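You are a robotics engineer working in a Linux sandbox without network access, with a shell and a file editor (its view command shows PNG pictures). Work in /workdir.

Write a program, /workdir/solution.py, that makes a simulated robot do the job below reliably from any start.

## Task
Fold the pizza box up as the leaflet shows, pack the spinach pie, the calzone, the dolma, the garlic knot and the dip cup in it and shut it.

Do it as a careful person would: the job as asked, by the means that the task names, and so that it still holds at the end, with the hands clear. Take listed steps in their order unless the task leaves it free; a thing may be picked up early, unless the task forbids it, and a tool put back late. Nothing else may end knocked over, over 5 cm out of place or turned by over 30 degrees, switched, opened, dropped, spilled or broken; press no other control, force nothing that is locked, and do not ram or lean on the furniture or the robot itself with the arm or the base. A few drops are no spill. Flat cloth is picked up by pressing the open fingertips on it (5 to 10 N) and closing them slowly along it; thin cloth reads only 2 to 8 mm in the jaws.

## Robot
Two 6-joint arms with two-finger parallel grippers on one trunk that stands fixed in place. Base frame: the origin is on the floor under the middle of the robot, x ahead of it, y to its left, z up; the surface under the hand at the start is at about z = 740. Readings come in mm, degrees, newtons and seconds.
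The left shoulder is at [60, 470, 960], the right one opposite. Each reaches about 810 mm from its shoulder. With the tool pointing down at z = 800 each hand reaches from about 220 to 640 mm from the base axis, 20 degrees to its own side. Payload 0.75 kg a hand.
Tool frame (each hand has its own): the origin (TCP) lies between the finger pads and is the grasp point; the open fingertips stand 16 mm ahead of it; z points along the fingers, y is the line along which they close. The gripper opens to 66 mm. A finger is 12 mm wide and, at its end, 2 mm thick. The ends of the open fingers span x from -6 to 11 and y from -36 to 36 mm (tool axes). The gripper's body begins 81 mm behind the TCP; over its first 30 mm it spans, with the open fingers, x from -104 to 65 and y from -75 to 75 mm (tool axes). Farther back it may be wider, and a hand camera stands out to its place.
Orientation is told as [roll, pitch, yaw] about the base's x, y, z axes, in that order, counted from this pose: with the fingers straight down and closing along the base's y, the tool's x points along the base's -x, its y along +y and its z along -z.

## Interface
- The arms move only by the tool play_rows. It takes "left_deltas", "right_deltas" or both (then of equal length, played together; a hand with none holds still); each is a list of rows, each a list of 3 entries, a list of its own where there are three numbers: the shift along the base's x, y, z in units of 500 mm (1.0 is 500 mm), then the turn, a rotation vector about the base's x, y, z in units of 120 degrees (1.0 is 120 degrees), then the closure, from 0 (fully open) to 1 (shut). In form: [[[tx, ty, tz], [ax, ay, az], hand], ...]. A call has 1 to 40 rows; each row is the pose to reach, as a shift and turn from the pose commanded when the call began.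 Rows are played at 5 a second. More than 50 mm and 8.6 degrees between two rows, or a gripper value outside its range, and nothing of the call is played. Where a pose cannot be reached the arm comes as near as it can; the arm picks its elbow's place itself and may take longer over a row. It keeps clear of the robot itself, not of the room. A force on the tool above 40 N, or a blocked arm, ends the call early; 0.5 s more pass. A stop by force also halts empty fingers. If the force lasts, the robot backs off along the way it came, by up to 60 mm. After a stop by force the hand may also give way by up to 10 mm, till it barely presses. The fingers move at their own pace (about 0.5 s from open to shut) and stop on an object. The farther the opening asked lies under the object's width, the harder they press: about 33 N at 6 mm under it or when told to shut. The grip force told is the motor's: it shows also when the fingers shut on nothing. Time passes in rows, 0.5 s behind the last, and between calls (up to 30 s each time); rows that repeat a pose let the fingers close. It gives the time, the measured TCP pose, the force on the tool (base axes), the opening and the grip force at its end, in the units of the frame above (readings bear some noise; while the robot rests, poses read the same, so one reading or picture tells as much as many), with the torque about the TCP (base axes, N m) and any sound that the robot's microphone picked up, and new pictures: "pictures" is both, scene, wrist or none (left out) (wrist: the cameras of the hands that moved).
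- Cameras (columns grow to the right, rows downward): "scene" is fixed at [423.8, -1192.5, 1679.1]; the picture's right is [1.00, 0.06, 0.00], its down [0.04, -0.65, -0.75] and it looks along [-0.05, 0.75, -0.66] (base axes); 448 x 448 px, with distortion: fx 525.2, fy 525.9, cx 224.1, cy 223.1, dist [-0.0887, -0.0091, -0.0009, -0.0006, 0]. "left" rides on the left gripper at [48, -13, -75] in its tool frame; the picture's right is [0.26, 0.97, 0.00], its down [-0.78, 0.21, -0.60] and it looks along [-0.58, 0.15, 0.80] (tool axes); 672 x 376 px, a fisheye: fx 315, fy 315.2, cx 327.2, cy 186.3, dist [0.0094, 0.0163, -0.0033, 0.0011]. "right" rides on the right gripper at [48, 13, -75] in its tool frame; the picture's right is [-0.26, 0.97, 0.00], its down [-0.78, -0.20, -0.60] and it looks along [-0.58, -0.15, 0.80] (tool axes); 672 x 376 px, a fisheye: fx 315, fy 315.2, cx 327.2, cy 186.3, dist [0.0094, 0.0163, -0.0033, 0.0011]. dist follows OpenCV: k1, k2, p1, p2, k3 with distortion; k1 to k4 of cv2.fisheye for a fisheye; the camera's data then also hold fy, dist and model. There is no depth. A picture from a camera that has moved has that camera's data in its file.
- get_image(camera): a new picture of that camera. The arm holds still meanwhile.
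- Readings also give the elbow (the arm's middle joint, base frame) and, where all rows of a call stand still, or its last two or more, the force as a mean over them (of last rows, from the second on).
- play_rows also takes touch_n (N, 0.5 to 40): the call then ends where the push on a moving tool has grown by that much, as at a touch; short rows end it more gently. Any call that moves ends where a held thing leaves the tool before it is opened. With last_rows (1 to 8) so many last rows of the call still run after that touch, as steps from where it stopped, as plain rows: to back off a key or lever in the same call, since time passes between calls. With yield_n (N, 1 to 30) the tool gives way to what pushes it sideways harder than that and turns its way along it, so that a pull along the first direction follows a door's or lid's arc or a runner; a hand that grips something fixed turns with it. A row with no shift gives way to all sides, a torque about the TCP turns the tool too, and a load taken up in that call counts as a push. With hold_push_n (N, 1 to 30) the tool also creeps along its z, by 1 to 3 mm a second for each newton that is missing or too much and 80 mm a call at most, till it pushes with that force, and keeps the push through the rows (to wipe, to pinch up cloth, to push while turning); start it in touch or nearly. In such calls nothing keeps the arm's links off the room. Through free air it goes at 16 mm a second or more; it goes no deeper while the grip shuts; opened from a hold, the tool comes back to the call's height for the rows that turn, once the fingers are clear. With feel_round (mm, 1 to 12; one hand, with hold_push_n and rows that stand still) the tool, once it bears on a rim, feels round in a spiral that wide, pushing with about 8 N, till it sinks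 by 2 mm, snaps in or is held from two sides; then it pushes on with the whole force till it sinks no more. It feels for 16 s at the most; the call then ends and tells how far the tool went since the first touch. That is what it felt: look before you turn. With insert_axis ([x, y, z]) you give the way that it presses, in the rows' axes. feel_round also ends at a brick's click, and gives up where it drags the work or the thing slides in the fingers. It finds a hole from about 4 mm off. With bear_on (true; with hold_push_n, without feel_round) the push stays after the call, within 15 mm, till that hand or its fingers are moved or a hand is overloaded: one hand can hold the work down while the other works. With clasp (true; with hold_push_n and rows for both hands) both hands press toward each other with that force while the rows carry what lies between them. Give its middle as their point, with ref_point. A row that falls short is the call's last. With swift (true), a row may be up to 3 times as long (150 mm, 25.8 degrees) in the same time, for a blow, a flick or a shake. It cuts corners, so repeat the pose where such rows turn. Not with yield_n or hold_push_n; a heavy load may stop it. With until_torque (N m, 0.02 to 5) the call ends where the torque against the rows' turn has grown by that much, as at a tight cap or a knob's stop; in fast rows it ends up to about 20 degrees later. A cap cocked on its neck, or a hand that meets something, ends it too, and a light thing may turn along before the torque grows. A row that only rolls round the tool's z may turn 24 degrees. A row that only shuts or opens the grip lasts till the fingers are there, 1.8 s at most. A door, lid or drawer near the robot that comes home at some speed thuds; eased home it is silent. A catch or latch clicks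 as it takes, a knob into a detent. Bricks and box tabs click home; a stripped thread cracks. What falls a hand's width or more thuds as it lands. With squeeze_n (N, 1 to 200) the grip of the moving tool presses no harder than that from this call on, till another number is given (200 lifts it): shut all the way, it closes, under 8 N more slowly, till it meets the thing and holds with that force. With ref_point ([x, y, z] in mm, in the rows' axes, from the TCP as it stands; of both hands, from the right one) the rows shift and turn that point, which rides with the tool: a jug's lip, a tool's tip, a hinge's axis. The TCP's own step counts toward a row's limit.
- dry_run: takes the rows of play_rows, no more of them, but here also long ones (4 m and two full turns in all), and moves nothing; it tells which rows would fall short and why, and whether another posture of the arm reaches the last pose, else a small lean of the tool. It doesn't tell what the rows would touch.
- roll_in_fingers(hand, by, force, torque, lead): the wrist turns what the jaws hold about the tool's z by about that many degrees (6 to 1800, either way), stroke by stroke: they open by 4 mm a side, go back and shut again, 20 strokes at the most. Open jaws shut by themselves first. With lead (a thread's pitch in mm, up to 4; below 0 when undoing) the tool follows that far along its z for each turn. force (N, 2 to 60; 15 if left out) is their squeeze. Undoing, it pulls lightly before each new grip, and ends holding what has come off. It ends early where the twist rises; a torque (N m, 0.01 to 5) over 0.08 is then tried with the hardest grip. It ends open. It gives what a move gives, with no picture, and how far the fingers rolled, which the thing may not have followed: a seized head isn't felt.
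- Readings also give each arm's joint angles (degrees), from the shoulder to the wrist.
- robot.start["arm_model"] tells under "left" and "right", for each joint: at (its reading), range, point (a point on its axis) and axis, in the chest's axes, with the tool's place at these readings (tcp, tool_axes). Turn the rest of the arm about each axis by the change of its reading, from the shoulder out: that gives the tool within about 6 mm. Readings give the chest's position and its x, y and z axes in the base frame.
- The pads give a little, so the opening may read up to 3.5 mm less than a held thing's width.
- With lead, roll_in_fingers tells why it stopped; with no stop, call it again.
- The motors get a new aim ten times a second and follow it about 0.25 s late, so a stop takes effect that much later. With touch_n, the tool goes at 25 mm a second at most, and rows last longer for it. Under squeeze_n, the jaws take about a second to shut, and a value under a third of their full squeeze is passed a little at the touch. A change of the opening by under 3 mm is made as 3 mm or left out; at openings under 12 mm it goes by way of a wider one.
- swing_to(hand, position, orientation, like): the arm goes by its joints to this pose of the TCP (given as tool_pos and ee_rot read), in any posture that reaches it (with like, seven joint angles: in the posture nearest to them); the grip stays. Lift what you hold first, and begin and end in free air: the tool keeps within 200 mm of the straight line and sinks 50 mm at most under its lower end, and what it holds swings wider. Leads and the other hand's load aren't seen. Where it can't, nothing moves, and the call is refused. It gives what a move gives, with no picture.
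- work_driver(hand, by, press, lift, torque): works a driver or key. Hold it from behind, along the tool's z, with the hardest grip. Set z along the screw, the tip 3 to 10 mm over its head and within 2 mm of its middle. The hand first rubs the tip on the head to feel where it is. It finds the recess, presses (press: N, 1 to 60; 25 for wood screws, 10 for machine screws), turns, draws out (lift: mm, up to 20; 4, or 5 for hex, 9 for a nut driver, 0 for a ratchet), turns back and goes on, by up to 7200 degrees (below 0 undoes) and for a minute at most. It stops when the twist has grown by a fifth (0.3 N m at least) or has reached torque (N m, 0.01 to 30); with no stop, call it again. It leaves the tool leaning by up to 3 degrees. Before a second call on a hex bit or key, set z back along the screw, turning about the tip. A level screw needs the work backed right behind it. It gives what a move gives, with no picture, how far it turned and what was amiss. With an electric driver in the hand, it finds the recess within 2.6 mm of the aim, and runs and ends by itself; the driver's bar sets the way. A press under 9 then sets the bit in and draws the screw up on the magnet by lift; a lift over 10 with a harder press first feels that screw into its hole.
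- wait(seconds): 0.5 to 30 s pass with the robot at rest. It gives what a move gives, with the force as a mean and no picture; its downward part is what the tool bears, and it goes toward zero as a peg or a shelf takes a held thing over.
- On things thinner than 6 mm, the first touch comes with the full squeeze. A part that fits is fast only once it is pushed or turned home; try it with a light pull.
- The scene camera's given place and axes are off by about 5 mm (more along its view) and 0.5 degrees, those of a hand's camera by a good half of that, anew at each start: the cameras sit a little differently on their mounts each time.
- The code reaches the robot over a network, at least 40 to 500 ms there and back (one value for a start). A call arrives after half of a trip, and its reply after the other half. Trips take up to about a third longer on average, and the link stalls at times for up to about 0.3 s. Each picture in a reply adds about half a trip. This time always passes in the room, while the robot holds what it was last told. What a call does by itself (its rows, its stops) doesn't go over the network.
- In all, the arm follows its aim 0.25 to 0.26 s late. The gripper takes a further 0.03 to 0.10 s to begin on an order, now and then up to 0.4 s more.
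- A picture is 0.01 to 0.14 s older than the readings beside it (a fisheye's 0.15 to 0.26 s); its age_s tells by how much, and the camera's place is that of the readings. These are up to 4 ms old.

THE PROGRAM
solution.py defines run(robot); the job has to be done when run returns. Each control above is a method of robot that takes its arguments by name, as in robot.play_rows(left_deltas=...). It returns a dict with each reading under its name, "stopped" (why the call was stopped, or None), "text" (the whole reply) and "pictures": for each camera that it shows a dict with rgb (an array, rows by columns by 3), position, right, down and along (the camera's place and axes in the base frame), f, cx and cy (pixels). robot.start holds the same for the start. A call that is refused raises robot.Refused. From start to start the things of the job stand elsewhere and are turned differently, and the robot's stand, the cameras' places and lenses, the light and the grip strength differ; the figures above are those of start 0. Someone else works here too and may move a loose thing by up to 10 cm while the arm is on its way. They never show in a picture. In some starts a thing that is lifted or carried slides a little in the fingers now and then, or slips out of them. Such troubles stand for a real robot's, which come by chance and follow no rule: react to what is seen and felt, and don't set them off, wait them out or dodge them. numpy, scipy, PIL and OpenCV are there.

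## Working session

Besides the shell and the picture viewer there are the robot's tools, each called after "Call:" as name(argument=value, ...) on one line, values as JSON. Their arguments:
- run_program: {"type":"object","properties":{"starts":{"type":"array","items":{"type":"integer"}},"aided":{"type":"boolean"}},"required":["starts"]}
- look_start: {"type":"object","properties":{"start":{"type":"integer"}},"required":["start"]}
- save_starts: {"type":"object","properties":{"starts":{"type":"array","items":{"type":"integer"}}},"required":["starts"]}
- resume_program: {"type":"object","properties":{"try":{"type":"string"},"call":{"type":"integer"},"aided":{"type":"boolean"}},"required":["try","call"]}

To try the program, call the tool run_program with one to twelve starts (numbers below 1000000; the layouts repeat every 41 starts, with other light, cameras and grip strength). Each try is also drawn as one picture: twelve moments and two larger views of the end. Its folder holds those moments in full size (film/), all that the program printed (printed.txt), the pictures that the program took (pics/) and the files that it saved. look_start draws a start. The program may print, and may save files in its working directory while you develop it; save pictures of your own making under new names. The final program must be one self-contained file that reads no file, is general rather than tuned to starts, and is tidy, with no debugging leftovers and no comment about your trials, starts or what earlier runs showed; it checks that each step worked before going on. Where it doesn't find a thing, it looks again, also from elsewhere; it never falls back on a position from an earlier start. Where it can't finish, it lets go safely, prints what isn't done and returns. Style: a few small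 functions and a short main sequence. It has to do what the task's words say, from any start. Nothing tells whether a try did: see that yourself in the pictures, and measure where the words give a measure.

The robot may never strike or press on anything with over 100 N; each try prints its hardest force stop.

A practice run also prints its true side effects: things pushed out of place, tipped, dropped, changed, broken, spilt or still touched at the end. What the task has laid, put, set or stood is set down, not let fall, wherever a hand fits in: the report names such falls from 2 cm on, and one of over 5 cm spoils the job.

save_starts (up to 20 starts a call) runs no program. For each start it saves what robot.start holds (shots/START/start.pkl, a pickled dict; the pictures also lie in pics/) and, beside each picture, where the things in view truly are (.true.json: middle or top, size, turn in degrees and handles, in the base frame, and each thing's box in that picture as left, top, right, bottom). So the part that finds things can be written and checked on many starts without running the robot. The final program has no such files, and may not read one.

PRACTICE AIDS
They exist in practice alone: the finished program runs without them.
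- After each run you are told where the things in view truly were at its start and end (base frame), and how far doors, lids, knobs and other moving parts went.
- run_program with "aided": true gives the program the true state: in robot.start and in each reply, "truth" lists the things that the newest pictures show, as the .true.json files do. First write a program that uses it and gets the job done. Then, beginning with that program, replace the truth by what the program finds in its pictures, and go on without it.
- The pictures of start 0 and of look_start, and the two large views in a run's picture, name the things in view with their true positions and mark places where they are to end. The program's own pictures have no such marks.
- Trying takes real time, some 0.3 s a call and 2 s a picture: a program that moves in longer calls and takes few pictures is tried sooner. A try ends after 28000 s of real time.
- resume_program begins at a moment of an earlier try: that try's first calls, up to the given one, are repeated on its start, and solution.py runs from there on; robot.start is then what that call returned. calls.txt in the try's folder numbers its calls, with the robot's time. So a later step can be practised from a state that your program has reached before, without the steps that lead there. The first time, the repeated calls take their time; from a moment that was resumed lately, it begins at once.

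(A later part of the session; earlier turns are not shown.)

```bash
cd /workdir; cat dev/fit1.py; cat dev/t14.py; cat dev/maps.py; cat dev/mock.py; cat dev/mont.py
```

```text
from geo import *
from scipy.ndimage import map_coordinates
HALF=np.array([(0,-198),(31,-198),(34,-201),(64,-201),(67,-198),(87.4,-198),(87.8,-152),(127.5,-151.6),(138.5,-136.5),(138.8,-94),(140.7,-93),(140.7,93),(138.8,94),(138.5,133.5),(127.5,148.6),(90,148.6),(99.5,156),(111.5,168.3),(120.8,183),(126.6,198),(126.5,304),(87,323.5),(84.3,328.5),(74.3,368.5),(0,368.5)],float)
def samples(H,step=5):
    P=np.vstack([H,(H*[-1,1])[::-1]]);out=[];nn=[];sid=[]
    for i,(a,b) in enumerate(zip(P[:-1],P[1:])):
        l=np.linalg.norm(b-a)
        if l<6: continue
        n=max(1,int(l/step));d=(b-a)/l
        for t in (np.arange(n)+.5)/n: out.append(a+(b-a)*t);nn.append([d[1],-d[0]]);sid.append(i if i<len(H) else len(P)-2-i)
    return np.array(out),np.array(nn),np.array(sid)
def moved(c,x,piv):
    Q=Rot.from_rotvec(x[3:],degrees=True).as_matrix();d=dict(c)
    d['position']=piv+Q@(np.asarray(c['position'])-piv)+x[:3]
    for k in('right','down','along'): d[k]=Q@np.asarray(c[k])
    return d
def fit(c,piv,Rb,cb,H=HALF,x=None,ranges=(45,35,25,15,10,6,4,3,2)):
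    f=cv2.GaussianBlur(c['rgb'].astype(np.float32),(0,0),.6);F=(f[...,0]-f[...,1])/(f[...,0]+f[...,1]+1);V=f[...,0]
    S,N,sid=samples(H);x=np.zeros(6) if x is None else x.copy()
    P=np.c_[S,np.full(len(S),3.)]@Rb.T+cb;N3=np.c_[N,np.zeros(len(S))]@Rb.T;T3=np.cross([0,0,1.],N3)
    for rg in ranges:
        d=moved(c,x,piv);uv=project(d,P);t=unit(project(d,P+T3)-uv);n=np.c_[t[:,1],-t[:,0]];sc=((project(d,P+N3)-uv)*n).sum(1);n*=np.sign(sc)[:,None]
        face=np.maximum(0,((project(d,P-[0,0,3])-uv)*n).sum(1))
        o=np.arange(-rg,rg+.1,.5)
        def at(I,e): q=uv[:,None]+(o[None,:]+np.reshape(e,(-1,1)))[...,None]*n[:,None];return map_coordinates(I,[q[...,1],q[...,0]],order=1,cval=0)
        ok=(at(F,-3)>.015)&(at(V,-3)>110)&(at(F,face+3.5)<-.03)&(at(V,face+3.5)>45)
        g=(at(V,-1)-at(V,1))*ok
        k=g.argmax(1);good=g.max(1)>15
        i=np.arange(len(k));kk=np.clip(k,1,g.shape[1]-2);a,b,e=g[i,kk-1],g[i,kk],g[i,kk+1]
        off=o[k]+np.clip(.25*(e-a)/np.maximum(2*b-a-e,1e-6),-.25,.25)
        tgt=uv+off[:,None]*n
        for it in range(3):
            res=lambda x:((project(moved(c,x,piv),P[good])-tgt[good])*n[good]).sum(1)
            r=res(x);J=np.array([(res(x+np.eye(6)[j]*.01)-r)/.01 for j in range(6)]).T
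            w=1/(1+(r/(rg/3))**2);pr=np.diag(1/np.array([10,10,10,4,4,4.])**2)*(rg/3)**2*2
            A=J.T@(J*w[:,None])+pr
            x=x-np.linalg.solve(A,J.T@(w*r)+pr@x)
    r=res(x)
    return x,good,r,A,(sid[good],-r/abs(sc[good]),abs(sc[good]),face[good])
def boxpose(T):
    T={t['name']:t for t in T};A=[];B=[]
    K={'':(0,0),' right front ear':(116,-122.5),' left front ear':(-116,-122.5),' front wall':(0,-121.2),' wall top':(0,-149.1),' inner wall':(0,-176.6),' right side':(116.1,0),' left side':(-116.1,0),' right back ear':(116,120.8),' left back ear':(-116,120.8),' back wall':(0,121.2),' lid':(0,237.3),' lid flap':(0,348.6),' left lid wing':(-106.2,240.7),' right lid wing':(106.2,240.7)}
    for k,v in K.items():
        if 'pizza box'+k in T: A.append(complex(*v));B.append(complex(*T['pizza box'+k]['centre'][:2]))
    A=np.array(A);B=np.array(B);z=((B-B.mean())*np.conj(A-A.mean())).sum();z/=abs(z);c=B.mean()-z*A.mean()
    return np.array([c.real,c.imag,740]),Rz(np.degrees(np.angle(z)))
from fit1 import *
from scipy.optimize import least_squares
import sys
def gtau(h,q):
    p,R,ax,pt=fk(h,q)
    ms=[(pt[1]+pt[2])/2,(pt[2]+pt[3])/2,pt[3]+100*R[:,2]];m=[.8,.7,.9]
    return np.array([sum(mm*np.cross((c_-pt[j])/1000,[0,0,-9.81])@ax[j] for k,(c_,mm) in enumerate(zip(ms,m)) if k>=[0,0,1,2,2,2][j]) for j in range(6)])
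def ex(v): return Rot.from_rotvec(v,degrees=True).as_matrix()
out=pickle.load(open('cal.pkl','rb'))
PR=np.array([3]*6+[7]*3+[.001,.3,.5,.5,.5,.001]+[4]*3+[.3]*3)
for (run,h),rows in out.items():
    L=pickle.load(open(f'../runs/{run}/log.pkl','rb'));D=[];TC=[]
    for i,x,n,res,A,seg in rows:
        r=L[i];c=r['pictures'][h];piv=np.array(r[h+'_tool_pos']);R=rpy(*r[h+'_ee_rot']);TC.append(toolcam(c,piv,R))
        if n<85 or np.median(abs(res))>.6: continue
        q=ik(h,piv,R)[0]
        D.append((q,gtau(h,q),piv,R,R.T@(c['position']-piv),x,np.linalg.cholesky(np.linalg.inv(np.linalg.inv(A)*.5+np.diag([.5,.5,.5,.07,.07,.07])**2)).T))
    c0=dict(TC[0],position=np.mean([c['position'] for c in TC],0))
    uv=project(c0,np.median([corners(dict(c0,rgb=c['rgb'])) for c in TC],0))
    def resid(th,raw=False):
        o=[]
        for q,t,piv,R,cp,x,W in D:
            p,Q=fk(h,q+th[:6]+th[9:15]*t)[:2]
            C=p+th[6:9]+Q@(c0['position']+th[15:18]);Q=Q@ex(th[18:]);dR=Q@R.T
            e=x-np.r_[C-dR@R@cp-piv,Rot.from_matrix(dR).as_rotvec(degrees=True)]
            o.append(e if raw else W@e)
        tip=(project(moved(c0,th[15:],c0['position']),[[7.9,33.6,16],[7.9,-33.6,16]])-uv).ravel()
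        return (np.array(o),tip) if raw else np.r_[np.ravel(o),th/PR,tip/.3]
    s=least_squares(resid,np.zeros(21),diff_step=1e-4,method='lm');e,tip=resid(s.x,True)
    print(run[4:],h,s.x.round(2).tolist(),'rms',e.std(0).round(1),tip,'chi',np.sqrt((s.fun**2).mean()).round(2))
from geo import *
def truth(s):
    T={}
    for c in ['scene','left','right']:
        for t in json.load(open(f'../shots/{s}/pics/000_{c}.true.json'))['things']: T.setdefault(t['name'],t)
    return T
if __name__=='__main__':
  S=4.;xs=np.arange(900,50,-S);ys=np.arange(700,-700,-S)
  G=np.stack(np.broadcast_arrays(xs[:,None],ys[None,:],741.),-1)
  ims=[]
  for s in range(40):
    d=pickle.load(open(f'../shots/{s}/start.pkl','rb'));c=d['pictures']['scene']
    uv=project(c,G).astype(np.float32)
    im=cv2.remap(c['rgb'],uv[...,0],uv[...,1],cv2.INTER_LINEAR)
    px=lambda p:(int((700-p[1])/S),int((900-p[0])/S))
    for x in (200,400,600): cv2.line(im,px((x,700)),px((x,-700)),(255,0,0),1)
    cv2.line(im,px((900,0)),px((0,0)),(255,0,0),1)
    for n,t in truth(s).items():
        if n in('pizza box','spinach pie','calzone','dolma','garlic knot','dip cup'): cv2.circle(im,px(t['centre']),2,(255,0,255),-1)
    cv2.putText(im,str(s),(3,15),0,.5,(255,255,0),2)
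    ims.append(im)
  for k in range(2):
    cv2.imwrite(f'maps{k}.png',np.vstack([np.hstack(ims[k*20+i*4:k*20+i*4+4]) for i in range(5)])[...,::-1])
import sys,runpy,pickle,numpy as np
sys.path.insert(0,'/workdir/dev')
from geo import *
from scipy.spatial import cKDTree
def boxpts(x,y,z,s=10):
    g=np.stack(np.meshgrid(*[np.linspace(a,b,max(2,int(abs(b-a)/s)+1)) for a,b in(x,y,z)]),-1).reshape(-1,3)
    return g[((g==g.min(0))|(g==g.max(0))).any(1)]
BODY=np.vstack([boxpts((-28,28),(-75,75),(-111,-81)),boxpts((-104,70),(-30,30),(-125,-81)),boxpts((40,70),(-30,30),(-81,-65)),boxpts((-30,30),(-30,30),(-200,-111))])
def handpts(p,R,w):
    f=[[x*(1+k/60)+2.5,s*(w/2+y*min(2+k*.47,22)),16-k] for k in range(0,97,6) for x in(-6,0,6) for y in(0,1) for s in(1,-1)]
    return p+np.vstack([BODY,f])@R.T
class Mock:
    mock=True
    class Refused(Exception): pass
    def __init__(s):
        s.P={'left':(np.array([337.2,101.2,974.5]),rpy(0,0,0),0),'right':(np.array([315.9,-156.9,1071.1]),rpy(0,0,0),0)};s.n=0;s.t=0;s.start=s.rep()
    def rep(s):
        r={'stopped':None,'text':'','pictures':{},'time':s.t}
        for h,(p,R,g) in s.P.items(): r.update({h+'_tool_pos':p,h+'_ee_rot':torpy(R),h+'_width':66*(1-g),h+'_wrist_force':[0,0,0]})
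        return r
    def swing_to(s,hand,position,orientation): s.n+=1;s.P[hand]=(np.array(position),rpy(*orientation),s.P[hand][2]);return s.rep()
    def wait(s,seconds): s.n+=1;s.t+=seconds;return s.rep()
    def get_image(s,camera): s.n+=1;return s.rep()
    def play_rows(s,**k):
        s.n+=1;P0=dict(s.P);rows={h:k[h+'_deltas'] for h in s.P if h+'_deltas' in k};warn={}
        def W(k,v):warn[k]=min(warn.get(k,1e9),round(float(v)))
        for i in range(len(next(iter(rows.values())))):
            s.t+=.2
            for h in rows:
                t,a,g=rows[h][i];p=P0[h][0]+500*np.array(t);R=Rot.from_rotvec(120*np.array(a),degrees=True).as_matrix()@P0[h][1]
                if np.linalg.norm(p-s.P[h][0])>50 or np.degrees(Rot.from_matrix(R@s.P[h][1].T).magnitude())>8.6: W('STEP '+h,i)
                s.P[h]=(p,R,g);sp=ik(h,p,R)[1]
                if sp<10: W('reach '+h,sp)
            X={h:handpts(p,R,66*(1-g)) for h,(p,R,g) in s.P.items()}
            d=cKDTree(X['left']).query(X['right'])[0].min()
            if d<20: W('hands',d)
            for h in rows:
                x=X[h];m=x[:,2]<835
                if m.any() and x[m,0].min()<190: W('platform '+h,x[m,0].min()-178)
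                if x[:len(BODY),2].min()<800: W('low body '+h,x[:len(BODY),2].min()-740)
        if warn: print('call',s.n,warn)
        return s.rep()
if __name__=='__main__':
    import os;os.chdir('/tmp');m=Mock();runpy.run_path('/workdir/solution.py')['run'](m)
    print([l for l in open('out.txt') if 'BAD' in l],m.n,'calls',round(m.t),'s')
import sys,glob
from PIL import Image,ImageDraw
# usage: mont.py cols scale files...
cols=int(sys.argv[1]);sc=float(sys.argv[2]);fs=sys.argv[3:]
ims=[]
for f in fs:
    m=Image.open(f).convert('RGB')
    if m.size==(672,376): m=m.rotate(180)
    m=m.resize((int(m.width*sc),int(m.height*sc)),Image.BICUBIC)
    ImageDraw.Draw(m).text((3,3),f.split('/')[-1][:-4],fill=(255,255,0))
    ims.append(m)
w=max(m.width for m in ims);h=max(m.height for m in ims)
W=Image.new('RGB',(w*cols,h*((len(ims)+cols-1)//cols)))
for i,m in enumerate(ims): W.paste(m,(w*(i%cols),h*(i//cols)))
W.save('/workdir/dev/v.png')
```

```bash
cd /workdir; ls runs | head -80; ls runs/056*; ls runs/056*/pics | head -50; ls runs/056*/pics | wc -l; cat dev/o.sh dev/a.sh dev/tr.py; cat shots/0/pics/000_scene.true.json | head -c 5000
```

```text
002_start1
004_start0
005_start0
006_start0
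007_start0
008_start0
008_start11
009_start0
010_start0
010_start17
011_start0
012_start0
013_start0
014_start0
015_start0
016_start0
017_start0
018_start0
019_start0
020_start0
021_start0
022_start0
023_start0
024_start0
025_start0
026_start0
027_start0
028_start0
029_start0
030_start0
031_start0
032_start0
033_start0
034_start0
035_start0
036_start0
037_start0
038_start0
039_start0
040_start0
041_start0
042_start0
043_start0
044_start0
045_start0
046_start0
047_start0
048_start0
049_start0
050_start0
051_start0
052_start0
053_start0
054_start0
055_start0
056_start0
calls.txt
film
film.png
out.txt
pics
printed.txt
solution.py
tape.pkl
280_left.json
280_left.png
280_scene.json
280_scene.png
281_left.json
281_left.png
281_right.json
281_right.png
281_scene.json
281_scene.png
282_left.json
282_left.png
282_right.json
282_right.png
282_scene.json
282_scene.png
283_left.json
283_left.png
283_right.json
283_right.png
283_scene.json
283_scene.png
284_left.json
284_left.png
284_right.json
284_right.png
284_scene.json
284_scene.png
285_left.json
285_left.png
285_right.json
285_right.png
285_scene.json
285_scene.png
286_left.json
286_left.png
286_right.json
286_right.png
286_scene.json
286_scene.png
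287_left.json
287_left.png
287_right.json
287_right.png
287_scene.json
287_scene.png
289_left.json
289_left.png
289_right.json
289_right.png
58
#!/bin/sh
# output of last run from call number $1 on
cd /workdir; awk -v n=${1:-0} '$1+0>=n{p=1} p' $(ls -d runs/* | tail -1)/out.txt | cut -c1-${2:-120}
#!/bin/sh
# angle lines (and stops) of last run from call $1 on; full lines from call $2 on
cd /workdir; awk -v n=${1:-0} -v m=${2:-9999} '$1+0>0{c=$1+0} c>=m{print;next} c>=n&&(/^ *\(/||/stopp|BAD|SHORT|^\[|^#/){print c":"$0}' $(ls -d runs/* | tail -1)/out.txt | sed "s/ [lr]be=-[0-9]*//g" | cut -c1-170
import pickle,sys,glob
# tr.py run from to names...
t=pickle.load(open(glob.glob('/workdir/runs/%03d*/tape.pkl'%int(sys.argv[1]))[0],'rb'))
for i in range(int(sys.argv[2]),min(len(t),int(sys.argv[3])+1)):
    r=t[i][1];T={''.join(w[0] for w in x['name'].split()[2:]):x for x in r.get('truth',[])}
    print(i,t[i][0][:4],*['%s=%.0f'%(k,T[k]['now']) for k in sys.argv[4:] if k in T and 'now' in T[k]],r.get('heard',''),end=' | ')
{"time_s": 0.0, "things": [{"name": "pizza box", "centre": [398.0, -18.0, 741.0], "size": [183.0, 193.0, 3.0], "yaw": 173.0, "tilt": 0, "foot_top_z": [740.0, 743.0], "box": [203, 177, 278, 226]}, {"name": "spinach pie", "centre": [447.0, 289.0, 751.0], "size": [64.0, 46.0, 22.0], "yaw": -113.0, "tilt": 0, "foot_top_z": [740.0, 762.0], "box": [251, 134, 268, 147]}, {"name": "pizza box inside", "top": [398.0, -20.0, 743.0], "size": [156.0, 156.0], "yaw": 173.0}, {"name": "calzone", "centre": [420.0, 380.0, 751.0], "size": [80.0, 41.0, 22.0], "yaw": -29.0, "tilt": 0, "foot_top_z": [740.0, 762.0], "box": [240, 122, 263, 134]}, {"name": "dolma", "centre": [316.0, -420.0, 750.0], "size": [58.0, 24.0, 21.0], "yaw": 179.0, "tilt": 0, "foot_top_z": [740.0, 761.0], "box":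 [185, 299, 211, 311]}, {"name": "garlic knot", "centre": [314.0, -585.0, 751.0], "size": [41.0, 41.0, 23.0], "yaw": -111.0, "tilt": 0, "foot_top_z": [740.0, 763.0], "box": [180, 356, 201, 375]}, {"name": "dip cup", "centre": [571.0, 173.0, 752.0], "size": [54.0, 54.0, 24.0], "yaw": -172.0, "tilt": 0, "foot_top_z": [740.0, 764.0], "box": [292, 154, 310, 169]}, {"name": "pizza box right front ear", "centre": [299.0, 118.0, 741.0], "handles": [[306.0, 140.0, 741.0]], "moves": "turns", "axis": [0.99, -0.13, 0.0], "pivot": [294.0, 89.0, 741.0], "now": -0.0, "shut_open": [90.0, 0.0], "box": [202, 165, 221, 178]}, {"name": "pizza box front wall", "centre": [414.0, 102.0, 741.0], "moves": "turns", "axis": [0.99, -0.13, 0.0], "pivot": [411.0, 78.0, 741.0], "now": -0.0, "shut_open": [90.0, 0.0], "box": [217, 167, 280, 184]}, {"name": "pizza box wall top", "centre": [417.0, 130.0, 741.0], "moves": "turns", "axis": [0.99, -0.13, 0.0], "pivot": [417.0, 126.0, 741.0], "now": -0.0, "shut_open": [90.0, 0.0], "box": [222, 167, 280, 174]}, {"name": "pizza box inner wall", "centre": [421.0, 157.0, 741.0], "handles": [[423.0, 173.0, 741.0]], "moves": "turns", "axis": [0.99, -0.13, 0.0], "pivot": [418.0, 133.0, 741.0], "now": 0.0, "shut_open": [90.0, 0.0], "box": [222, 158, 280, 173]}, {"name": "pizza box right side", "centre": [283.0, -3.0, 741.0], "moves": "turns", "axis": [0.13, 0.99, 0.0], "pivot": [307.0, -6.0, 741.0], "now": 0.0, "shut_open": [90.0, 0.0], "box": [186, 176, 217, 217]}, {"name": "pizza box left front ear", "centre": [529.0, 88.0, 741.0], "handles": [[522.0, 112.0, 741.0]], "moves": "turns", "axis": [0.99, -0.13, 0.0], "pivot": [526.0, 59.0, 741.0], "now": -0.0, "shut_open": [90.0, 0.0], "box": [279, 173, 295, 187]}, {"name": "pizza box left side", "centre": [513.0, -33.0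, 741.0], "moves": "turns", "axis": [-0.13, -0.99, 0.0], "pivot": [489.0, -30.0, 741.0], "now": 0.0, "shut_open": [90.0, 0.0], "box": [270, 185, 294, 228]}, {"name": "pizza box right back ear", "centre": [267.0, -123.0, 741.0], "handles": [[269.0, -144.0, 741.0]], "moves": "turns", "axis": [-0.99, 0.13, 0.0], "pivot": [270.0, -95.0, 741.0], "now": 0.0, "shut_open": [90.0, 0.0], "box": [184, 215, 202, 231]}, {"name": "pizza box back wall", "centre": [382.0, -138.0, 741.0], "moves": "turns", "axis": [-0.99, 0.13, 0.0], "pivot": [386.0, -114.0, 741.0], "now": -0.0, "shut_open": [90.0, 0.0], "box": [199, 217, 270, 239]}]}
```

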